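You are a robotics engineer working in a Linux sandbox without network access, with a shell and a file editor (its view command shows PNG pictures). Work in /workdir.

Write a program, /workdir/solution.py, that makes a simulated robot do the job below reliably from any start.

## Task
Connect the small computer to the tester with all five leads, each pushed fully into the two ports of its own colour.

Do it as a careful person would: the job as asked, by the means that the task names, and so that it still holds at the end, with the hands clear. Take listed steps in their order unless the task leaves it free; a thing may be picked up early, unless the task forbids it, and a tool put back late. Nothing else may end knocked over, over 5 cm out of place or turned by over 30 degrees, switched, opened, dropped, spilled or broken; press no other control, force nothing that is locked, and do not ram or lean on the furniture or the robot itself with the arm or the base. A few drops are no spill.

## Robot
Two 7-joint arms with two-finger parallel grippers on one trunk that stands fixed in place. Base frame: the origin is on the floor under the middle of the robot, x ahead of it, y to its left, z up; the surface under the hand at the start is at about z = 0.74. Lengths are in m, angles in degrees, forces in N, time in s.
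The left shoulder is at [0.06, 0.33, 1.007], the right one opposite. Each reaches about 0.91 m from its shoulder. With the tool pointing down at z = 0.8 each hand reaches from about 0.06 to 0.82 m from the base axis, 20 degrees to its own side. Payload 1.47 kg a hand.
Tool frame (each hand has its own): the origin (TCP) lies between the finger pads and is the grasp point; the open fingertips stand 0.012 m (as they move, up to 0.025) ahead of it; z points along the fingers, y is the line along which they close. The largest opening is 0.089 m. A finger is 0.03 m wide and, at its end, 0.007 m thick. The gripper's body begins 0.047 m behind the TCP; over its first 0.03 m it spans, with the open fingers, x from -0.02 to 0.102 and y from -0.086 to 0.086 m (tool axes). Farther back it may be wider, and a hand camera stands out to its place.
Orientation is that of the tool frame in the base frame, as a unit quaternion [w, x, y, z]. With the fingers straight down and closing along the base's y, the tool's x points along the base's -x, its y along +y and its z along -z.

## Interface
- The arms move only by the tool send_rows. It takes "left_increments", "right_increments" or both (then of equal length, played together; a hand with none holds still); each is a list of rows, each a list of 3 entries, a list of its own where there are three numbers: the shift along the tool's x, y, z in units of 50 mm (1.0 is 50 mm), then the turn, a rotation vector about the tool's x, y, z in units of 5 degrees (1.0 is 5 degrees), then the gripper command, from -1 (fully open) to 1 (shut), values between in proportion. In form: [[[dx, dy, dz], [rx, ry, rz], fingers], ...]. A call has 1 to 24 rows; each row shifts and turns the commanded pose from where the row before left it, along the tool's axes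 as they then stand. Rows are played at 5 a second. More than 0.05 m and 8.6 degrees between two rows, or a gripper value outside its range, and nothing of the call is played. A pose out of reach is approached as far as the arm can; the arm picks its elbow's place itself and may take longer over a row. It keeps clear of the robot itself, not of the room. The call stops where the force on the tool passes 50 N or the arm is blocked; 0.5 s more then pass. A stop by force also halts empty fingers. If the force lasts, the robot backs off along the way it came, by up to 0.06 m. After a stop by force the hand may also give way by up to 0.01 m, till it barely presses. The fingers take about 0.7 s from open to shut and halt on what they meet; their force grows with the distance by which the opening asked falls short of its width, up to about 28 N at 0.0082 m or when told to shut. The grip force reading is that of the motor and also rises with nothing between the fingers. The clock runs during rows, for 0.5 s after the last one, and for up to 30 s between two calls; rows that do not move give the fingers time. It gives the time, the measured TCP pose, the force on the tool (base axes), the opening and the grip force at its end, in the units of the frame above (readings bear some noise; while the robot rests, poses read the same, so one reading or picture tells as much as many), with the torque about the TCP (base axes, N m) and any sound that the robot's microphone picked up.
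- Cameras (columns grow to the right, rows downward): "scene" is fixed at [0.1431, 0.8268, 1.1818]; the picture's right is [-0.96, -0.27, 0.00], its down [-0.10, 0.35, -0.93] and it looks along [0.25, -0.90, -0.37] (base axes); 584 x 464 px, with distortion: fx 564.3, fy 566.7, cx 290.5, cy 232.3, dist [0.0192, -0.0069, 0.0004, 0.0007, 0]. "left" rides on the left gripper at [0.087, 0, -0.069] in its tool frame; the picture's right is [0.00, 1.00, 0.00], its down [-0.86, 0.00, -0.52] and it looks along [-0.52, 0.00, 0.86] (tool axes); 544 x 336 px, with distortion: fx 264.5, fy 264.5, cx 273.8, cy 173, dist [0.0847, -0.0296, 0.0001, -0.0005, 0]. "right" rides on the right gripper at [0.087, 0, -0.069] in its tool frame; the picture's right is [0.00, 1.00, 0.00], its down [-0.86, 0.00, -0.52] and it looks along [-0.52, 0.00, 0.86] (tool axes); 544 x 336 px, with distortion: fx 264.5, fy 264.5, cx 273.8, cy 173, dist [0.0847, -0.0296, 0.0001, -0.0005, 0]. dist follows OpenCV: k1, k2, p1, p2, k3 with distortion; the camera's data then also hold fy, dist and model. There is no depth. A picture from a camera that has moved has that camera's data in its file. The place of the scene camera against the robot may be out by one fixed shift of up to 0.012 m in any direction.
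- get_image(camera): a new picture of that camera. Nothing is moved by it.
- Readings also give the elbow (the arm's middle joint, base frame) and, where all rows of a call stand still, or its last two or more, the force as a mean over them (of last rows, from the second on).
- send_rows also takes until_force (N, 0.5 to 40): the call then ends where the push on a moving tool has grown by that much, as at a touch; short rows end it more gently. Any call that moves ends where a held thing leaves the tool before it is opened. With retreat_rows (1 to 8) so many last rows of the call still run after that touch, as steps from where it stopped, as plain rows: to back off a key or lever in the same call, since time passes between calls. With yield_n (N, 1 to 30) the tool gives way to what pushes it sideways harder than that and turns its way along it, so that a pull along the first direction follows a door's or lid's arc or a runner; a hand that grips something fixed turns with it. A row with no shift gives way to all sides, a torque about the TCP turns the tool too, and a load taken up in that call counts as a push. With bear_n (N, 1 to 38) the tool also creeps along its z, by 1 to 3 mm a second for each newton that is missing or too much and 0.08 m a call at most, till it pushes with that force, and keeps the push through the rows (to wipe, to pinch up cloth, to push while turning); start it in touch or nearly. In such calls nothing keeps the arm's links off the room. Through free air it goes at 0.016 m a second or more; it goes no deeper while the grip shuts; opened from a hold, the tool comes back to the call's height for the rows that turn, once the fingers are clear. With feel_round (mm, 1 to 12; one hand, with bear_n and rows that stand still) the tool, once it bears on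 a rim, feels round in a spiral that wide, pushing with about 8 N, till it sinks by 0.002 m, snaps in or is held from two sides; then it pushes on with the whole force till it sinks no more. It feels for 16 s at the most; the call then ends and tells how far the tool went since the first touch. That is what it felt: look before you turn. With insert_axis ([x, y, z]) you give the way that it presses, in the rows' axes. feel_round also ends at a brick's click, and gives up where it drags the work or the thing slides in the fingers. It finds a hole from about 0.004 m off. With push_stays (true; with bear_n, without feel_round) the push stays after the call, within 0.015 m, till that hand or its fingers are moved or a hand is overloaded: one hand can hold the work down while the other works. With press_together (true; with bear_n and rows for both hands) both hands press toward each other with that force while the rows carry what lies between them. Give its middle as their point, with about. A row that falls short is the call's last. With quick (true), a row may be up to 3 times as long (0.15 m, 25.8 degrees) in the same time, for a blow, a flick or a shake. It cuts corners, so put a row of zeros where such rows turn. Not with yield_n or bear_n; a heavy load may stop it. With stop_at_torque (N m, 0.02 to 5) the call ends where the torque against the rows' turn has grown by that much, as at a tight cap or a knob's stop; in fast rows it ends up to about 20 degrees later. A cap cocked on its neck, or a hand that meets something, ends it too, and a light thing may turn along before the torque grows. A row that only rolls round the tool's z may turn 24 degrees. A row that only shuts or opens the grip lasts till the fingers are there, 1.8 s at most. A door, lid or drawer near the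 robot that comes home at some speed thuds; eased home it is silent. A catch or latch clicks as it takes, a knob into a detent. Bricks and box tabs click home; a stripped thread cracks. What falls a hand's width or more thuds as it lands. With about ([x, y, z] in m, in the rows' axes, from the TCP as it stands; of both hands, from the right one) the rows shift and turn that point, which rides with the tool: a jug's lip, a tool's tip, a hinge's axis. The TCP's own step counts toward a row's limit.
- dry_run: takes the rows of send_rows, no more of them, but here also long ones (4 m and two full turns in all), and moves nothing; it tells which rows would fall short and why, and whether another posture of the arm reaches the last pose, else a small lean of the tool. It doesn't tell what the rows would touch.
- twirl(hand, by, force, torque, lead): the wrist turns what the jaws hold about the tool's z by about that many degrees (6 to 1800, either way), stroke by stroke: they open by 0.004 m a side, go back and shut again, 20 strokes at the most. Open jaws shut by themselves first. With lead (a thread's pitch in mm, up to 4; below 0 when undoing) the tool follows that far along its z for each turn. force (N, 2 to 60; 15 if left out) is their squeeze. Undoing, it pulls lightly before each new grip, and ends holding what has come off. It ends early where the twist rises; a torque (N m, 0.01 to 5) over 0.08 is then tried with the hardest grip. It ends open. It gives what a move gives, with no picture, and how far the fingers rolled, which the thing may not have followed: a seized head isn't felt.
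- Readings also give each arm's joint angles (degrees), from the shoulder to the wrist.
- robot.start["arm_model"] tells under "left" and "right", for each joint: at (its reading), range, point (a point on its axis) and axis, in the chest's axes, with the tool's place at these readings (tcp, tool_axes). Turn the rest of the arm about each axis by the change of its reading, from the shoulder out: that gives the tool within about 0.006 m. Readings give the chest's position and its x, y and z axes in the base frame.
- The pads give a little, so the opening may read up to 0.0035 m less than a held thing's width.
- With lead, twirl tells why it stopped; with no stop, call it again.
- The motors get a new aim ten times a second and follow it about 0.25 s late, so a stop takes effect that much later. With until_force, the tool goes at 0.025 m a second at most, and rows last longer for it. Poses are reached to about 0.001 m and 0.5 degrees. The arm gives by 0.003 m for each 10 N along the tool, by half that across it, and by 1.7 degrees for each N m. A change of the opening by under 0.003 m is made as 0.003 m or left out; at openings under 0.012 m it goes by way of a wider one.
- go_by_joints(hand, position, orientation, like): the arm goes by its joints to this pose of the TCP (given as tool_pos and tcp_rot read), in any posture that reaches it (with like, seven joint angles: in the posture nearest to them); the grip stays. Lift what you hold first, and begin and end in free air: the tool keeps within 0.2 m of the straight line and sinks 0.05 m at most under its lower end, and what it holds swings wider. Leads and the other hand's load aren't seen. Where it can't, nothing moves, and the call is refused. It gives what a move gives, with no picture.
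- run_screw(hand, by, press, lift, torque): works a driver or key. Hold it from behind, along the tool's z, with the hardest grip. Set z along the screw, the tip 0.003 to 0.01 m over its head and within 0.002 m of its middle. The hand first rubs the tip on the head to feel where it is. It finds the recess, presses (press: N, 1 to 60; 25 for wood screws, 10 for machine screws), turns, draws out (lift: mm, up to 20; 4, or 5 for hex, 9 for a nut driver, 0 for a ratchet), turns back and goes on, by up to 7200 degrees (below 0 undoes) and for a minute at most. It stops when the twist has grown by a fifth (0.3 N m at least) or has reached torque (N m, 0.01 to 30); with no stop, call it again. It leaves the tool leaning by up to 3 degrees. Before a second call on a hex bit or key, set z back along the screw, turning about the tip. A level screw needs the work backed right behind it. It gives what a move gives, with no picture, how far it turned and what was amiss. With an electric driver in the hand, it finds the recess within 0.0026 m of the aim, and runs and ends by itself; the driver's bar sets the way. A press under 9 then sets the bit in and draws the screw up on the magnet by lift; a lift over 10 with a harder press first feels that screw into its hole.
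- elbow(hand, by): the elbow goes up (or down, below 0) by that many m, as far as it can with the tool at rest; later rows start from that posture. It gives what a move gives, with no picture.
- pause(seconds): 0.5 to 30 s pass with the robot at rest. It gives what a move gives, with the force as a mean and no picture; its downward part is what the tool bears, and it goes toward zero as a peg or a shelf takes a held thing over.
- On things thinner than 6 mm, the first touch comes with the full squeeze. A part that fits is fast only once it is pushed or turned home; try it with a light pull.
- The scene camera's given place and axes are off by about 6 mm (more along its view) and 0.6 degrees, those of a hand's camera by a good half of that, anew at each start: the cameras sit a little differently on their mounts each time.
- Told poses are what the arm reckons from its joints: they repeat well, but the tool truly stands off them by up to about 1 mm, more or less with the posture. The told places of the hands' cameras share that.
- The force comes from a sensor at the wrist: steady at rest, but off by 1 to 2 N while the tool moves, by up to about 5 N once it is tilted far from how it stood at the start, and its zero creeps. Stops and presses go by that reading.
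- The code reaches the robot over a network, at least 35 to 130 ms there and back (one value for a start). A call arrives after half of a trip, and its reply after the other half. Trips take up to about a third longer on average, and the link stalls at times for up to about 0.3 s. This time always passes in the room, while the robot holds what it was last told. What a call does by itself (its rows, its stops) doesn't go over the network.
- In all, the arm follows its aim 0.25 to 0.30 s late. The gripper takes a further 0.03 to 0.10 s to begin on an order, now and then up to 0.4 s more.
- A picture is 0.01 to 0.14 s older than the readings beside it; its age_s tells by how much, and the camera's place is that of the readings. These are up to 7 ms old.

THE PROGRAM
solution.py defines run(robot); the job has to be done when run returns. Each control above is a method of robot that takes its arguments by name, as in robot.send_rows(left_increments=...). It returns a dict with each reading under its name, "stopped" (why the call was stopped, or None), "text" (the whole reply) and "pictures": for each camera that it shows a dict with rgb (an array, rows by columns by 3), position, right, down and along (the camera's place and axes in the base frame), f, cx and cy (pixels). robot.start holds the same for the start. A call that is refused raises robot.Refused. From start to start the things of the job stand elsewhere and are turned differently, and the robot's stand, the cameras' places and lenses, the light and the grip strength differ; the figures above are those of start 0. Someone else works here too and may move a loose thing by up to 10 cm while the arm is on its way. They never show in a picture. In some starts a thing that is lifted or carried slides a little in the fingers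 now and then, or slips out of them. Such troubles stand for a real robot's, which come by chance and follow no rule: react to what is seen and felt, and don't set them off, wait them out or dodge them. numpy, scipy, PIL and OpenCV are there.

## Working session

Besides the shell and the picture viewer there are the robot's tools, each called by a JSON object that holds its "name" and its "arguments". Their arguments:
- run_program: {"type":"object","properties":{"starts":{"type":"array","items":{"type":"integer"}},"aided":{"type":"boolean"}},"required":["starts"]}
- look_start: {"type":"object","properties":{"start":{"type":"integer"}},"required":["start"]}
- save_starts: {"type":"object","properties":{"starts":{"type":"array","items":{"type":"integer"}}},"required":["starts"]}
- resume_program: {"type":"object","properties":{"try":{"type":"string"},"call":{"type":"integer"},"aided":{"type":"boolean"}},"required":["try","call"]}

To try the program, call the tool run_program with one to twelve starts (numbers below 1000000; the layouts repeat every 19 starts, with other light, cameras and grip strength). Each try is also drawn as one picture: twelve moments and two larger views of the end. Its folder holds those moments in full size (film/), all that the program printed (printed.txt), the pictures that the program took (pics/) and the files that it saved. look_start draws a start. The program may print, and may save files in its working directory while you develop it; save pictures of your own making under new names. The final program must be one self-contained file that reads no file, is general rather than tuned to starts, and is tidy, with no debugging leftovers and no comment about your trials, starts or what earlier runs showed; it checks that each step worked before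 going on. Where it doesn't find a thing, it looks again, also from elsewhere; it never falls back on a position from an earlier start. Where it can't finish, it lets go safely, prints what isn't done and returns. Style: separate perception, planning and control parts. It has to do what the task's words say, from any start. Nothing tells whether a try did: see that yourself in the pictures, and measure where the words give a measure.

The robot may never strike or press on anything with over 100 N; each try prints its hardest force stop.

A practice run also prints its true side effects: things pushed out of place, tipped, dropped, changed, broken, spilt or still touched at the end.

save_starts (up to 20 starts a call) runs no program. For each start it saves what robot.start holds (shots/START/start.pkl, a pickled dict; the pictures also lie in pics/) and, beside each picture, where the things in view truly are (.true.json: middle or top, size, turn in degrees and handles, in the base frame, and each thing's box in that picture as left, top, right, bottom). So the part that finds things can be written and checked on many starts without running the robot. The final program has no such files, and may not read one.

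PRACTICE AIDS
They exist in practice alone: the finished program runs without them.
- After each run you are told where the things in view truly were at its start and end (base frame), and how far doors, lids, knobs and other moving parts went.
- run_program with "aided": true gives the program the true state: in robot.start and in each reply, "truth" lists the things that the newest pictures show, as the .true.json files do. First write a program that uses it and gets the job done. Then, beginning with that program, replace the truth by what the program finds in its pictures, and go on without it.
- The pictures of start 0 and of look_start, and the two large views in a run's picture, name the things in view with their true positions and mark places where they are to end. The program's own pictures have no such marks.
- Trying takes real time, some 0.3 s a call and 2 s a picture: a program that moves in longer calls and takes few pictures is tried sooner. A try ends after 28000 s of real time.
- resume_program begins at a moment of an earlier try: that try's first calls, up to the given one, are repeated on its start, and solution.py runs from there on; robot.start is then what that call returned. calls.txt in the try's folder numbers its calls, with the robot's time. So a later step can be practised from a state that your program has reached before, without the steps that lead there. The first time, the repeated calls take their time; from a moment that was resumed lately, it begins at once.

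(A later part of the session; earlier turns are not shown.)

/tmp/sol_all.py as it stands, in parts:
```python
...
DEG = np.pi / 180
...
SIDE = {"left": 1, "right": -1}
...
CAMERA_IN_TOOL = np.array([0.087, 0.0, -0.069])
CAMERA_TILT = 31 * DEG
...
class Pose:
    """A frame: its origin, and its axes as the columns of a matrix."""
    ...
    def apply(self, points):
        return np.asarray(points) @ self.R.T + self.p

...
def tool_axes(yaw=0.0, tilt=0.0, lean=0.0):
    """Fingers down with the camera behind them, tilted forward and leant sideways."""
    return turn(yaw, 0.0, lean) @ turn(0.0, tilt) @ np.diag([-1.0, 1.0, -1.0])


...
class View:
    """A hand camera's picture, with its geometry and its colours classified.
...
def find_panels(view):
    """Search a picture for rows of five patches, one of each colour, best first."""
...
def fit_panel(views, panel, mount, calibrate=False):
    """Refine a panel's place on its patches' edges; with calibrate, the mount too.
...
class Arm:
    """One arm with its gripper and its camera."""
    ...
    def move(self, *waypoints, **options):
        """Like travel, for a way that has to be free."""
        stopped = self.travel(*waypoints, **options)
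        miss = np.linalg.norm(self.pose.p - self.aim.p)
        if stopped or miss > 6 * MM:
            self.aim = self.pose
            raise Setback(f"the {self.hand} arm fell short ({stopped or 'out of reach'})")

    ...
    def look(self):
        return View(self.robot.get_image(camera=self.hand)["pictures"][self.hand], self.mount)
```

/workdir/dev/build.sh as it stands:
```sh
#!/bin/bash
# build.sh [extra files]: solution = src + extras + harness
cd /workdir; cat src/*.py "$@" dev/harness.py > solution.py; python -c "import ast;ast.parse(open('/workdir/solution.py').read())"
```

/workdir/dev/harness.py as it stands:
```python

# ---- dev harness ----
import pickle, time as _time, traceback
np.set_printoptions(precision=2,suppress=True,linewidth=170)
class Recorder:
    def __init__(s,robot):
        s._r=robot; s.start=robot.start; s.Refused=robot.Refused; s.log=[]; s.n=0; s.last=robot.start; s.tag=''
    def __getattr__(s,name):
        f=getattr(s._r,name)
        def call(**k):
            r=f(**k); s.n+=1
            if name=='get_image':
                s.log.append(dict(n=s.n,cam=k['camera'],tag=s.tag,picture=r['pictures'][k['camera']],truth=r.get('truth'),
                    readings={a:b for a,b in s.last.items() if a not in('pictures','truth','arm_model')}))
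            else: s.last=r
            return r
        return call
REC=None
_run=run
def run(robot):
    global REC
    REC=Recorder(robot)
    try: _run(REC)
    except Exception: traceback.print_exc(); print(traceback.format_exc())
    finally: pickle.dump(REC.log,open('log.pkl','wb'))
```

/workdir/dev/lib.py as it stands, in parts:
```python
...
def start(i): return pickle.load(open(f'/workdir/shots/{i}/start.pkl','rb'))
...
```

View /workdir/dev/out/m.png

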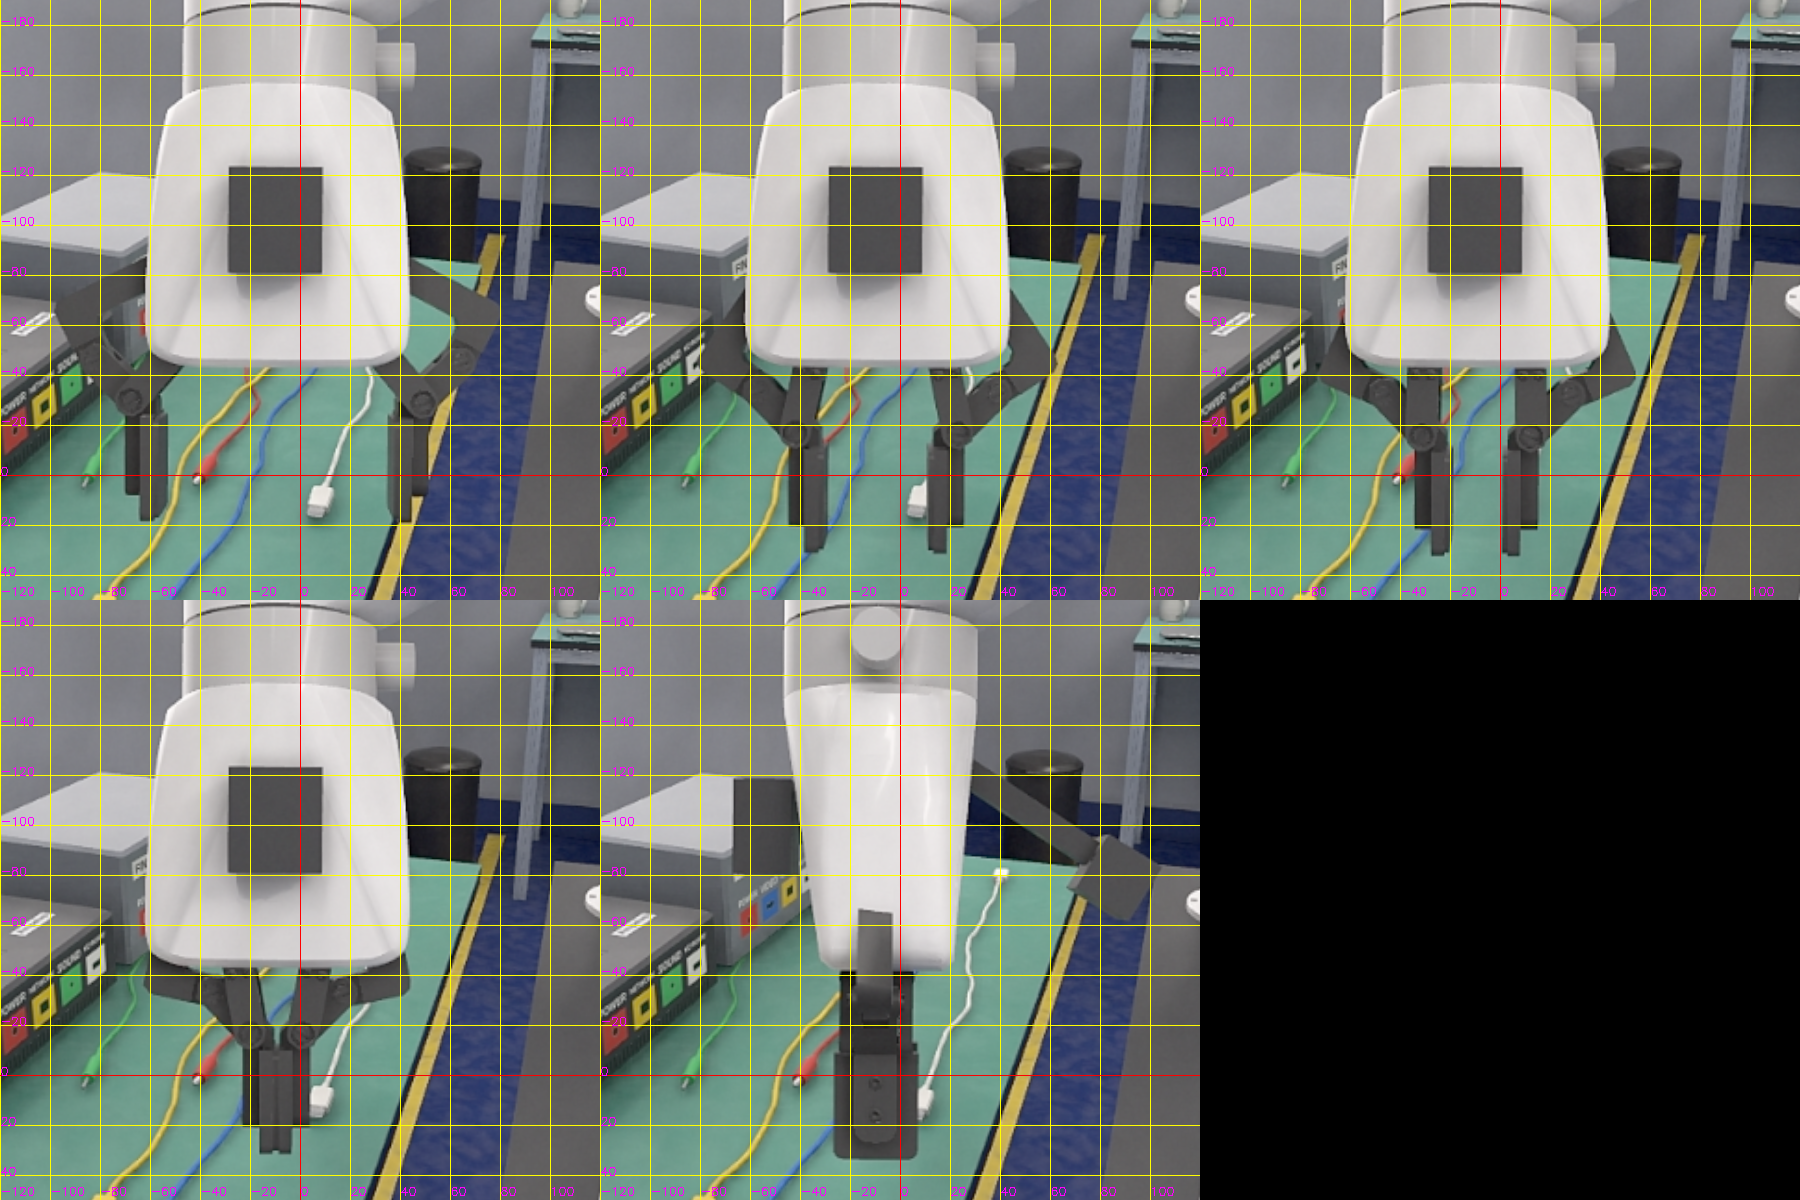

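```bash
cd /workdir && cat > src/e_plan.py <<'EOF'
# ==============================================================================
# Planning
# ==============================================================================

def looking_at(point, distance, yaw, tilt):
    """The tool pose that puts a point in the middle of the hand camera's picture."""
    axes = tool_axes(yaw, tilt)
    sight = axes @ [-np.sin(CAMERA_TILT), 0.0, np.cos(CAMERA_TILT)]
    return Pose(point - distance * sight - axes @ CAMERA_IN_TOOL, axes)


def panel_search_poses(side):
    return [Pose(np.array([x, side * y, 0.99]), tool_axes(side * yaw * DEG, 12 * DEG))
            for x, y, yaw in ((0.36, 0.18, 0), (0.3, 0.3, 10), (0.46, 0.16, -15), (0.3, 0.16, 0))]


def calibration_poses(panel, side):
    """Looks at a panel from directions different enough to tell the camera's mount."""
    return [looking_at(panel.pose.p, distance, panel.place[3] + side * yaw * DEG, tilt * DEG)
            for distance, yaw, tilt in ((0.26, 0, -5), (0.23, 35, 22), (0.23, -35, 22))]


def overview_poses(panel, side):
    """Looks straight down at the mat, from the likeliest places on."""
    spots = ((-0.14, 0.16), (-0.12, 0.0), (-0.2, 0.28), (0.0, 0.27), (-0.16, -0.14), (-0.26, 0.08))
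    poses = []
    for ahead, aside in spots:
        x, y, _ = panel.pose.apply([ahead, side * aside, 0.0])
        point = np.array([max(x, 0.31), y, panel.table_z])
        poses.append(looking_at(point, 0.3, 0.0, -CAMERA_TILT))
    return poses


def parking_pose(side):
    return Pose(np.array([0.38, side * 0.42, 1.0]), tool_axes())


EOF
cat > dev/e7.py <<'EOF'
def run(robot):
    arms=[Arm(robot,h) for h in SIDE]
    panels=[]
    def note(view):
        for panel in find_panels(view):
            if all(np.linalg.norm(panel.place[:2]-o.place[:2])>0.15 for o in panels):
                place,_,n=fit_panel([view],panel,np.zeros(6))
                if n>35: panels.append(replace(panel,place=place))
    for a in arms: note(View(robot.start['pictures'][a.hand],a.mount))
    for k in range(4):
        for a in arms:
            if len(panels)<2:
                a.move(panel_search_poses(a.side)[k]); robot.tag='search'; note(a.look())
    panels.sort(key=lambda p:-p.place[1])
    arms[1].move(parking_pose(-1))
    for a,p in zip(arms,panels):
        views=[]
        for pose in calibration_poses(p,a.side):
            a.move(pose); robot.tag='cal'; views.append(a.look())
        t=_time.process_time()
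        p.place,a.mount,n=fit_panel(views,p,a.mount,True)
        print(a.hand,p.place*[1e3,1e3,1e3,57.3],a.mount*np.repeat([1e3,57.3],3),n,_time.process_time()-t)
        a.opening=0
        for pose in overview_poses(p,a.side)[:2]:
            a.move(pose); robot.tag='over'; a.look()
        print(a.joints)
        a.move(parking_pose(a.side))
    robot.log.append(dict(tag='state',panels=[(p.place,p.colours) for p in panels],mounts=[a.mount for a in arms]))
EOF
dev/build.sh dev/e7.py
```

```text
(no output)
```

{"name": "run_program", "arguments": {"starts": [0,1,2,3], "aided": true}}

```text
start 0: the program ran to its end; ended at 33 s after 23 calls; force stops 0; side effects: none; picture: runs/008_start0/film.png
truly, at the start (base frame, m): white keyboard lead middle [0.323, -0.102, 0.742]; white keyboard plug middle [0.306, 0.157, 0.745], turned 4.0 degrees; white keyboard plug middle [0.341, -0.361, 0.745], turned -176.0 degrees; blue video lead middle [0.371, 0.077, 0.742]; blue video plug middle [0.369, 0.325, 0.745], turned 1.0 degrees; blue video plug middle [0.374, -0.17, 0.745], turned -180.0 degrees; red power lead middle [0.44, -0.112, 0.742]; red power plug middle [0.405, 0.141, 0.746], turned 1.0 degrees; red power plug middle [0.478, -0.367, 0.746], turned -173.0 degrees; yellow network lead middle [0.419, 0.082, 0.744]; yellow network plug middle [0.406, 0.331, 0.747], turned 4.0 degrees; yellow network plug middle [0.439, -0.163, 0.747], turned -166.0 degrees; green sound lead middle [0.544, -0.089, 0.742]; green sound plug middle [0.49, 0.167, 0.745], turned 12.0 degrees; green sound plug middle [0.6, -0.345, 0.745], turned -168.0 degrees; tester middle [0.618, -0.155, 0.8], turned -96.0 degrees
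truly, at the end (base frame, m): white keyboard lead middle [0.323, -0.102, 0.742]; white keyboard plug middle [0.306, 0.157, 0.745], turned 4.0 degrees; white keyboard plug middle [0.341, -0.361, 0.745], turned -176.0 degrees; blue video lead middle [0.371, 0.077, 0.742]; blue video plug middle [0.369, 0.325, 0.745], turned 1.0 degrees; blue video plug middle [0.374, -0.17, 0.745], turned -180.0 degrees; red power lead middle [0.44, -0.112, 0.742]; red power plug middle [0.405, 0.141, 0.746], turned 1.0 degrees; red power plug middle [0.478, -0.367, 0.746], turned -173.0 degrees; yellow network lead middle [0.419, 0.082, 0.744]; yellow network plug middle [0.406, 0.331, 0.747], turned 4.0 degrees; yellow network plug middle [0.439, -0.163, 0.747], turned -166.0 degrees; green sound lead middle [0.544, -0.089, 0.742]; green sound plug middle [0.49, 0.167, 0.745], turned 12.0 degrees; green sound plug middle [0.6, -0.345, 0.745], turned -168.0 degrees; pink foam pad middle [0.425, 0.535, 0.743], turned -90.0 degrees
left [545.55 132.79 780.12  -2.6 ] [0.98 0.91 3.37 0.13 0.65 0.04] 396 0.09966295500000011
[149.1, -40.9, -111.7, 93.1, -18.1, 96.5, -137.5]
right [ 527.46 -145.81  780.27   -5.86] [-2.19 -0.48 -0.38 -0.67  0.44  0.22] 398 0.09355078700000008
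[144.2, -43.6, -104.6, 97.1, -20.7, 96.0, -133.1]

start 1: the program ran to its end; ended at 31 s after 23 calls; force stops 0; side effects: none; picture: runs/008_start1/film.png
truly, at the start (base frame, m): white keyboard lead middle [0.233, -0.022, 0.742]; white keyboard plug middle [0.228, 0.237, 0.745], turned 1.0 degrees; white keyboard plug middle [0.239, -0.281, 0.745], turned -179.0 degrees; blue video lead middle [0.37, -0.106, 0.743]; blue video plug middle [0.238, 0.091, 0.747], turned 62.0 degrees; blue video plug middle [0.441, -0.342, 0.745], turned -165.0 degrees; red power lead middle [0.323, -0.062, 0.743]; red power plug middle [0.306, 0.196, 0.746], turned -1.0 degrees; red power plug middle [0.343, -0.32, 0.746], turned -179.0 degrees; yellow network lead middle [0.322, 0.04, 0.744]; yellow network plug middle [0.33, 0.289, 0.747], turned -1.0 degrees; yellow network plug middle [0.325, -0.209, 0.747], turned 179.0 degrees; green sound lead middle [0.432, -0.124, 0.742]; green sound plug middle [0.375, 0.132, 0.745], turned 13.0 degrees; green sound plug middle [0.491, -0.379, 0.747], turned -168.0 degrees; tester middle [0.574, -0.21, 0.8], turned -93.0 degrees
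truly, at the end (base frame, m): white keyboard lead middle [0.233, -0.022, 0.742]; white keyboard plug middle [0.228, 0.237, 0.745], turned 1.0 degrees; white keyboard plug middle [0.239, -0.281, 0.745], turned -179.0 degrees; blue video lead middle [0.37, -0.106, 0.743]; blue video plug middle [0.238, 0.091, 0.747], turned 62.0 degrees; blue video plug middle [0.441, -0.342, 0.745], turned -165.0 degrees; red power lead middle [0.323, -0.062, 0.743]; red power plug middle [0.306, 0.196, 0.746], turned -1.0 degrees; red power plug middle [0.343, -0.32, 0.746], turned -179.0 degrees; yellow network lead middle [0.322, 0.04, 0.744]; yellow network plug middle [0.33, 0.289, 0.747], turned -1.0 degrees; yellow network plug middle [0.325, -0.209, 0.747], turned 179.0 degrees; green sound lead middle [0.432, -0.124, 0.742]; green sound plug middle [0.375, 0.132, 0.745], turned 13.0 degrees; green sound plug middle [0.491, -0.379, 0.747], turned -168.0 degrees; new board middle [0.375, 0.485, 0.759], turned -90.0 degrees
left [469.69  81.53 780.32  -2.12] [ 4.96  1.36 10.34  0.2  -0.21  0.41] 399 0.09783089300000003
[57.5, 14.5, -32.3, 106.3, 19.8, 91.1, -160.8]
right [ 485.42 -206.97  780.27   -4.07] [ 3.62 -1.86 -4.87 -0.14 -0.48  0.36] 397 0.09187844599999995
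[124.3, -31.6, -97.3, 112.6, -14.8, 91.6, -143.1]

start 2: the program ran to its end; ended at 33 s after 23 calls; force stops 0; side effects: none; picture: runs/008_start2/film.png
truly, at the start (base frame, m): white keyboard lead middle [0.248, -0.119, 0.742]; white keyboard plug middle [0.236, 0.141, 0.745], turned 3.0 degrees; white keyboard plug middle [0.26, -0.378, 0.745], turned -177.0 degrees; blue video lead middle [0.321, -0.107, 0.742]; blue video plug middle [0.322, 0.141, 0.745], turned 0.0 degrees; blue video plug middle [0.321, -0.354, 0.745], turned 180.0 degrees; red power lead middle [0.41, 0.011, 0.744]; red power plug middle [0.385, 0.264, 0.746], turned 10.0 degrees; red power plug middle [0.411, -0.236, 0.746], turned -164.0 degrees; yellow network lead middle [0.411, -0.068, 0.743]; yellow network plug middle [0.41, 0.179, 0.748], turned -3.0 degrees; yellow network plug middle [0.393, -0.314, 0.747], turned 171.0 degrees; green sound lead middle [0.433, -0.082, 0.742]; green sound plug middle [0.443, 0.18, 0.745], turned -2.0 degrees; green sound plug middle [0.425, -0.344, 0.745], turned 178.0 degrees; tester middle [0.575, -0.203, 0.8], turned -92.0 degrees
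truly, at the end (base frame, m): white keyboard lead middle [0.248, -0.119, 0.742]; white keyboard plug middle [0.236, 0.141, 0.745], turned 3.0 degrees; white keyboard plug middle [0.26, -0.378, 0.745], turned -177.0 degrees; blue video lead middle [0.321, -0.107, 0.742]; blue video plug middle [0.322, 0.141, 0.745], turned 0.0 degrees; blue video plug middle [0.321, -0.354, 0.745], turned 180.0 degrees; red power lead middle [0.41, 0.011, 0.744]; red power plug middle [0.385, 0.264, 0.746], turned 10.0 degrees; red power plug middle [0.411, -0.236, 0.746], turned -164.0 degrees; yellow network lead middle [0.411, -0.068, 0.743]; yellow network plug middle [0.41, 0.179, 0.748], turned -3.0 degrees; yellow network plug middle [0.393, -0.314, 0.747], turned 171.0 degrees; green sound lead middle [0.433, -0.082, 0.742]; green sound plug middle [0.443, 0.18, 0.745], turned -2.0 degrees; green sound plug middle [0.425, -0.344, 0.745], turned 178.0 degrees; pink foam pad middle [0.375, 0.485, 0.743], turned -90.0 degrees
left [473.47  86.58 779.61   0.83] [-2.72  3.47  2.72 -0.19  0.81  0.03] 395 0.10955058600000012
[67.7, 17.1, -44.2, 105.5, 22.7, 92.1, -163.5]
right [ 482.91 -199.88  779.01   -0.82] [-4.41  1.04 -2.57 -0.31  1.53 -0.63] 392 0.10445003100000005
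[123.3, -31.6, -96.4, 113.4, -14.8, 91.2, -142.8]

start 3: the program ran to its end; ended at 33 s after 23 calls; force stops 0; side effects: none; picture: runs/008_start3/film.png
truly, at the start (base frame, m): white keyboard lead middle [0.296, -0.154, 0.742]; white keyboard plug middle [0.263, 0.1, 0.745], turned 7.0 degrees; white keyboard plug middle [0.323, -0.409, 0.745], turned -173.0 degrees; blue video lead middle [0.286, -0.07, 0.743]; blue video plug middle [0.321, 0.172, 0.745], turned -8.0 degrees; blue video plug middle [0.248, -0.313, 0.745], turned 169.0 degrees; red power lead middle [0.3, 0.022, 0.745]; red power plug middle [0.274, 0.275, 0.746], turned 8.0 degrees; red power plug middle [0.287, -0.231, 0.746], turned 179.0 degrees; yellow network lead middle [0.443, 0.058, 0.743]; yellow network plug middle [0.495, 0.301, 0.747], turned -11.0 degrees; yellow network plug middle [0.366, -0.178, 0.747], turned 156.0 degrees; green sound lead middle [0.402, -0.015, 0.743]; green sound plug middle [0.403, 0.248, 0.745], turned 1.0 degrees; green sound plug middle [0.414, -0.276, 0.745], turned -180.0 degrees; tester middle [0.591, -0.224, 0.8], turned -91.0 degrees
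truly, at the end (base frame, m): white keyboard lead middle [0.296, -0.154, 0.742]; white keyboard plug middle [0.263, 0.1, 0.745], turned 7.0 degrees; white keyboard plug middle [0.323, -0.409, 0.745], turned -173.0 degrees; blue video lead middle [0.286, -0.07, 0.743]; blue video plug middle [0.321, 0.172, 0.745], turned -8.0 degrees; blue video plug middle [0.248, -0.313, 0.745], turned 169.0 degrees; red power lead middle [0.3, 0.022, 0.745]; red power plug middle [0.274, 0.275, 0.746], turned 8.0 degrees; red power plug middle [0.287, -0.231, 0.746], turned 179.0 degrees; yellow network lead middle [0.443, 0.058, 0.743]; yellow network plug middle [0.495, 0.301, 0.747], turned -11.0 degrees; yellow network plug middle [0.366, -0.178, 0.747], turned 156.0 degrees; green sound lead middle [0.402, -0.015, 0.743]; green sound plug middle [0.403, 0.248, 0.745], turned 1.0 degrees; green sound plug middle [0.414, -0.276, 0.745], turned -180.0 degrees; new board middle [0.375, 0.485, 0.759], turned -90.0 degrees
left [487.53  71.99 778.87  -2.4 ] [-1.13  0.12 -6.69  0.13  0.21  0.28] 397 0.10099759600000002
[63.5, 20.3, -40.8, 101.3, 23.8, 93.5, -163.9]
right [ 498.6  -222.32  780.03   -0.16] [-3.84  0.6  -0.49 -0.17  0.57 -0.58] 400 0.09682520099999992
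[123.3, -33.7, -98.2, 110.7, -17.5, 93.5, -144.5]
```

```bash
cd /workdir; ls -la --time-style=full-iso runs | tail -5
```

```text
drwxr-xr-x  4 agent agent 4096 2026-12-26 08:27:58.124458827 +0000 007_start0
drwxr-xr-x  4 agent agent 4096 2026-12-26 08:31:02.200467627 +0000 008_start0
drwxr-xr-x  4 agent agent 4096 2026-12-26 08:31:01.684467602 +0000 008_start1
drwxr-xr-x  4 agent agent 4096 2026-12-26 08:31:03.980467712 +0000 008_start2
drwxr-xr-x  4 agent agent 4096 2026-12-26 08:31:03.760467701 +0000 008_start3
```

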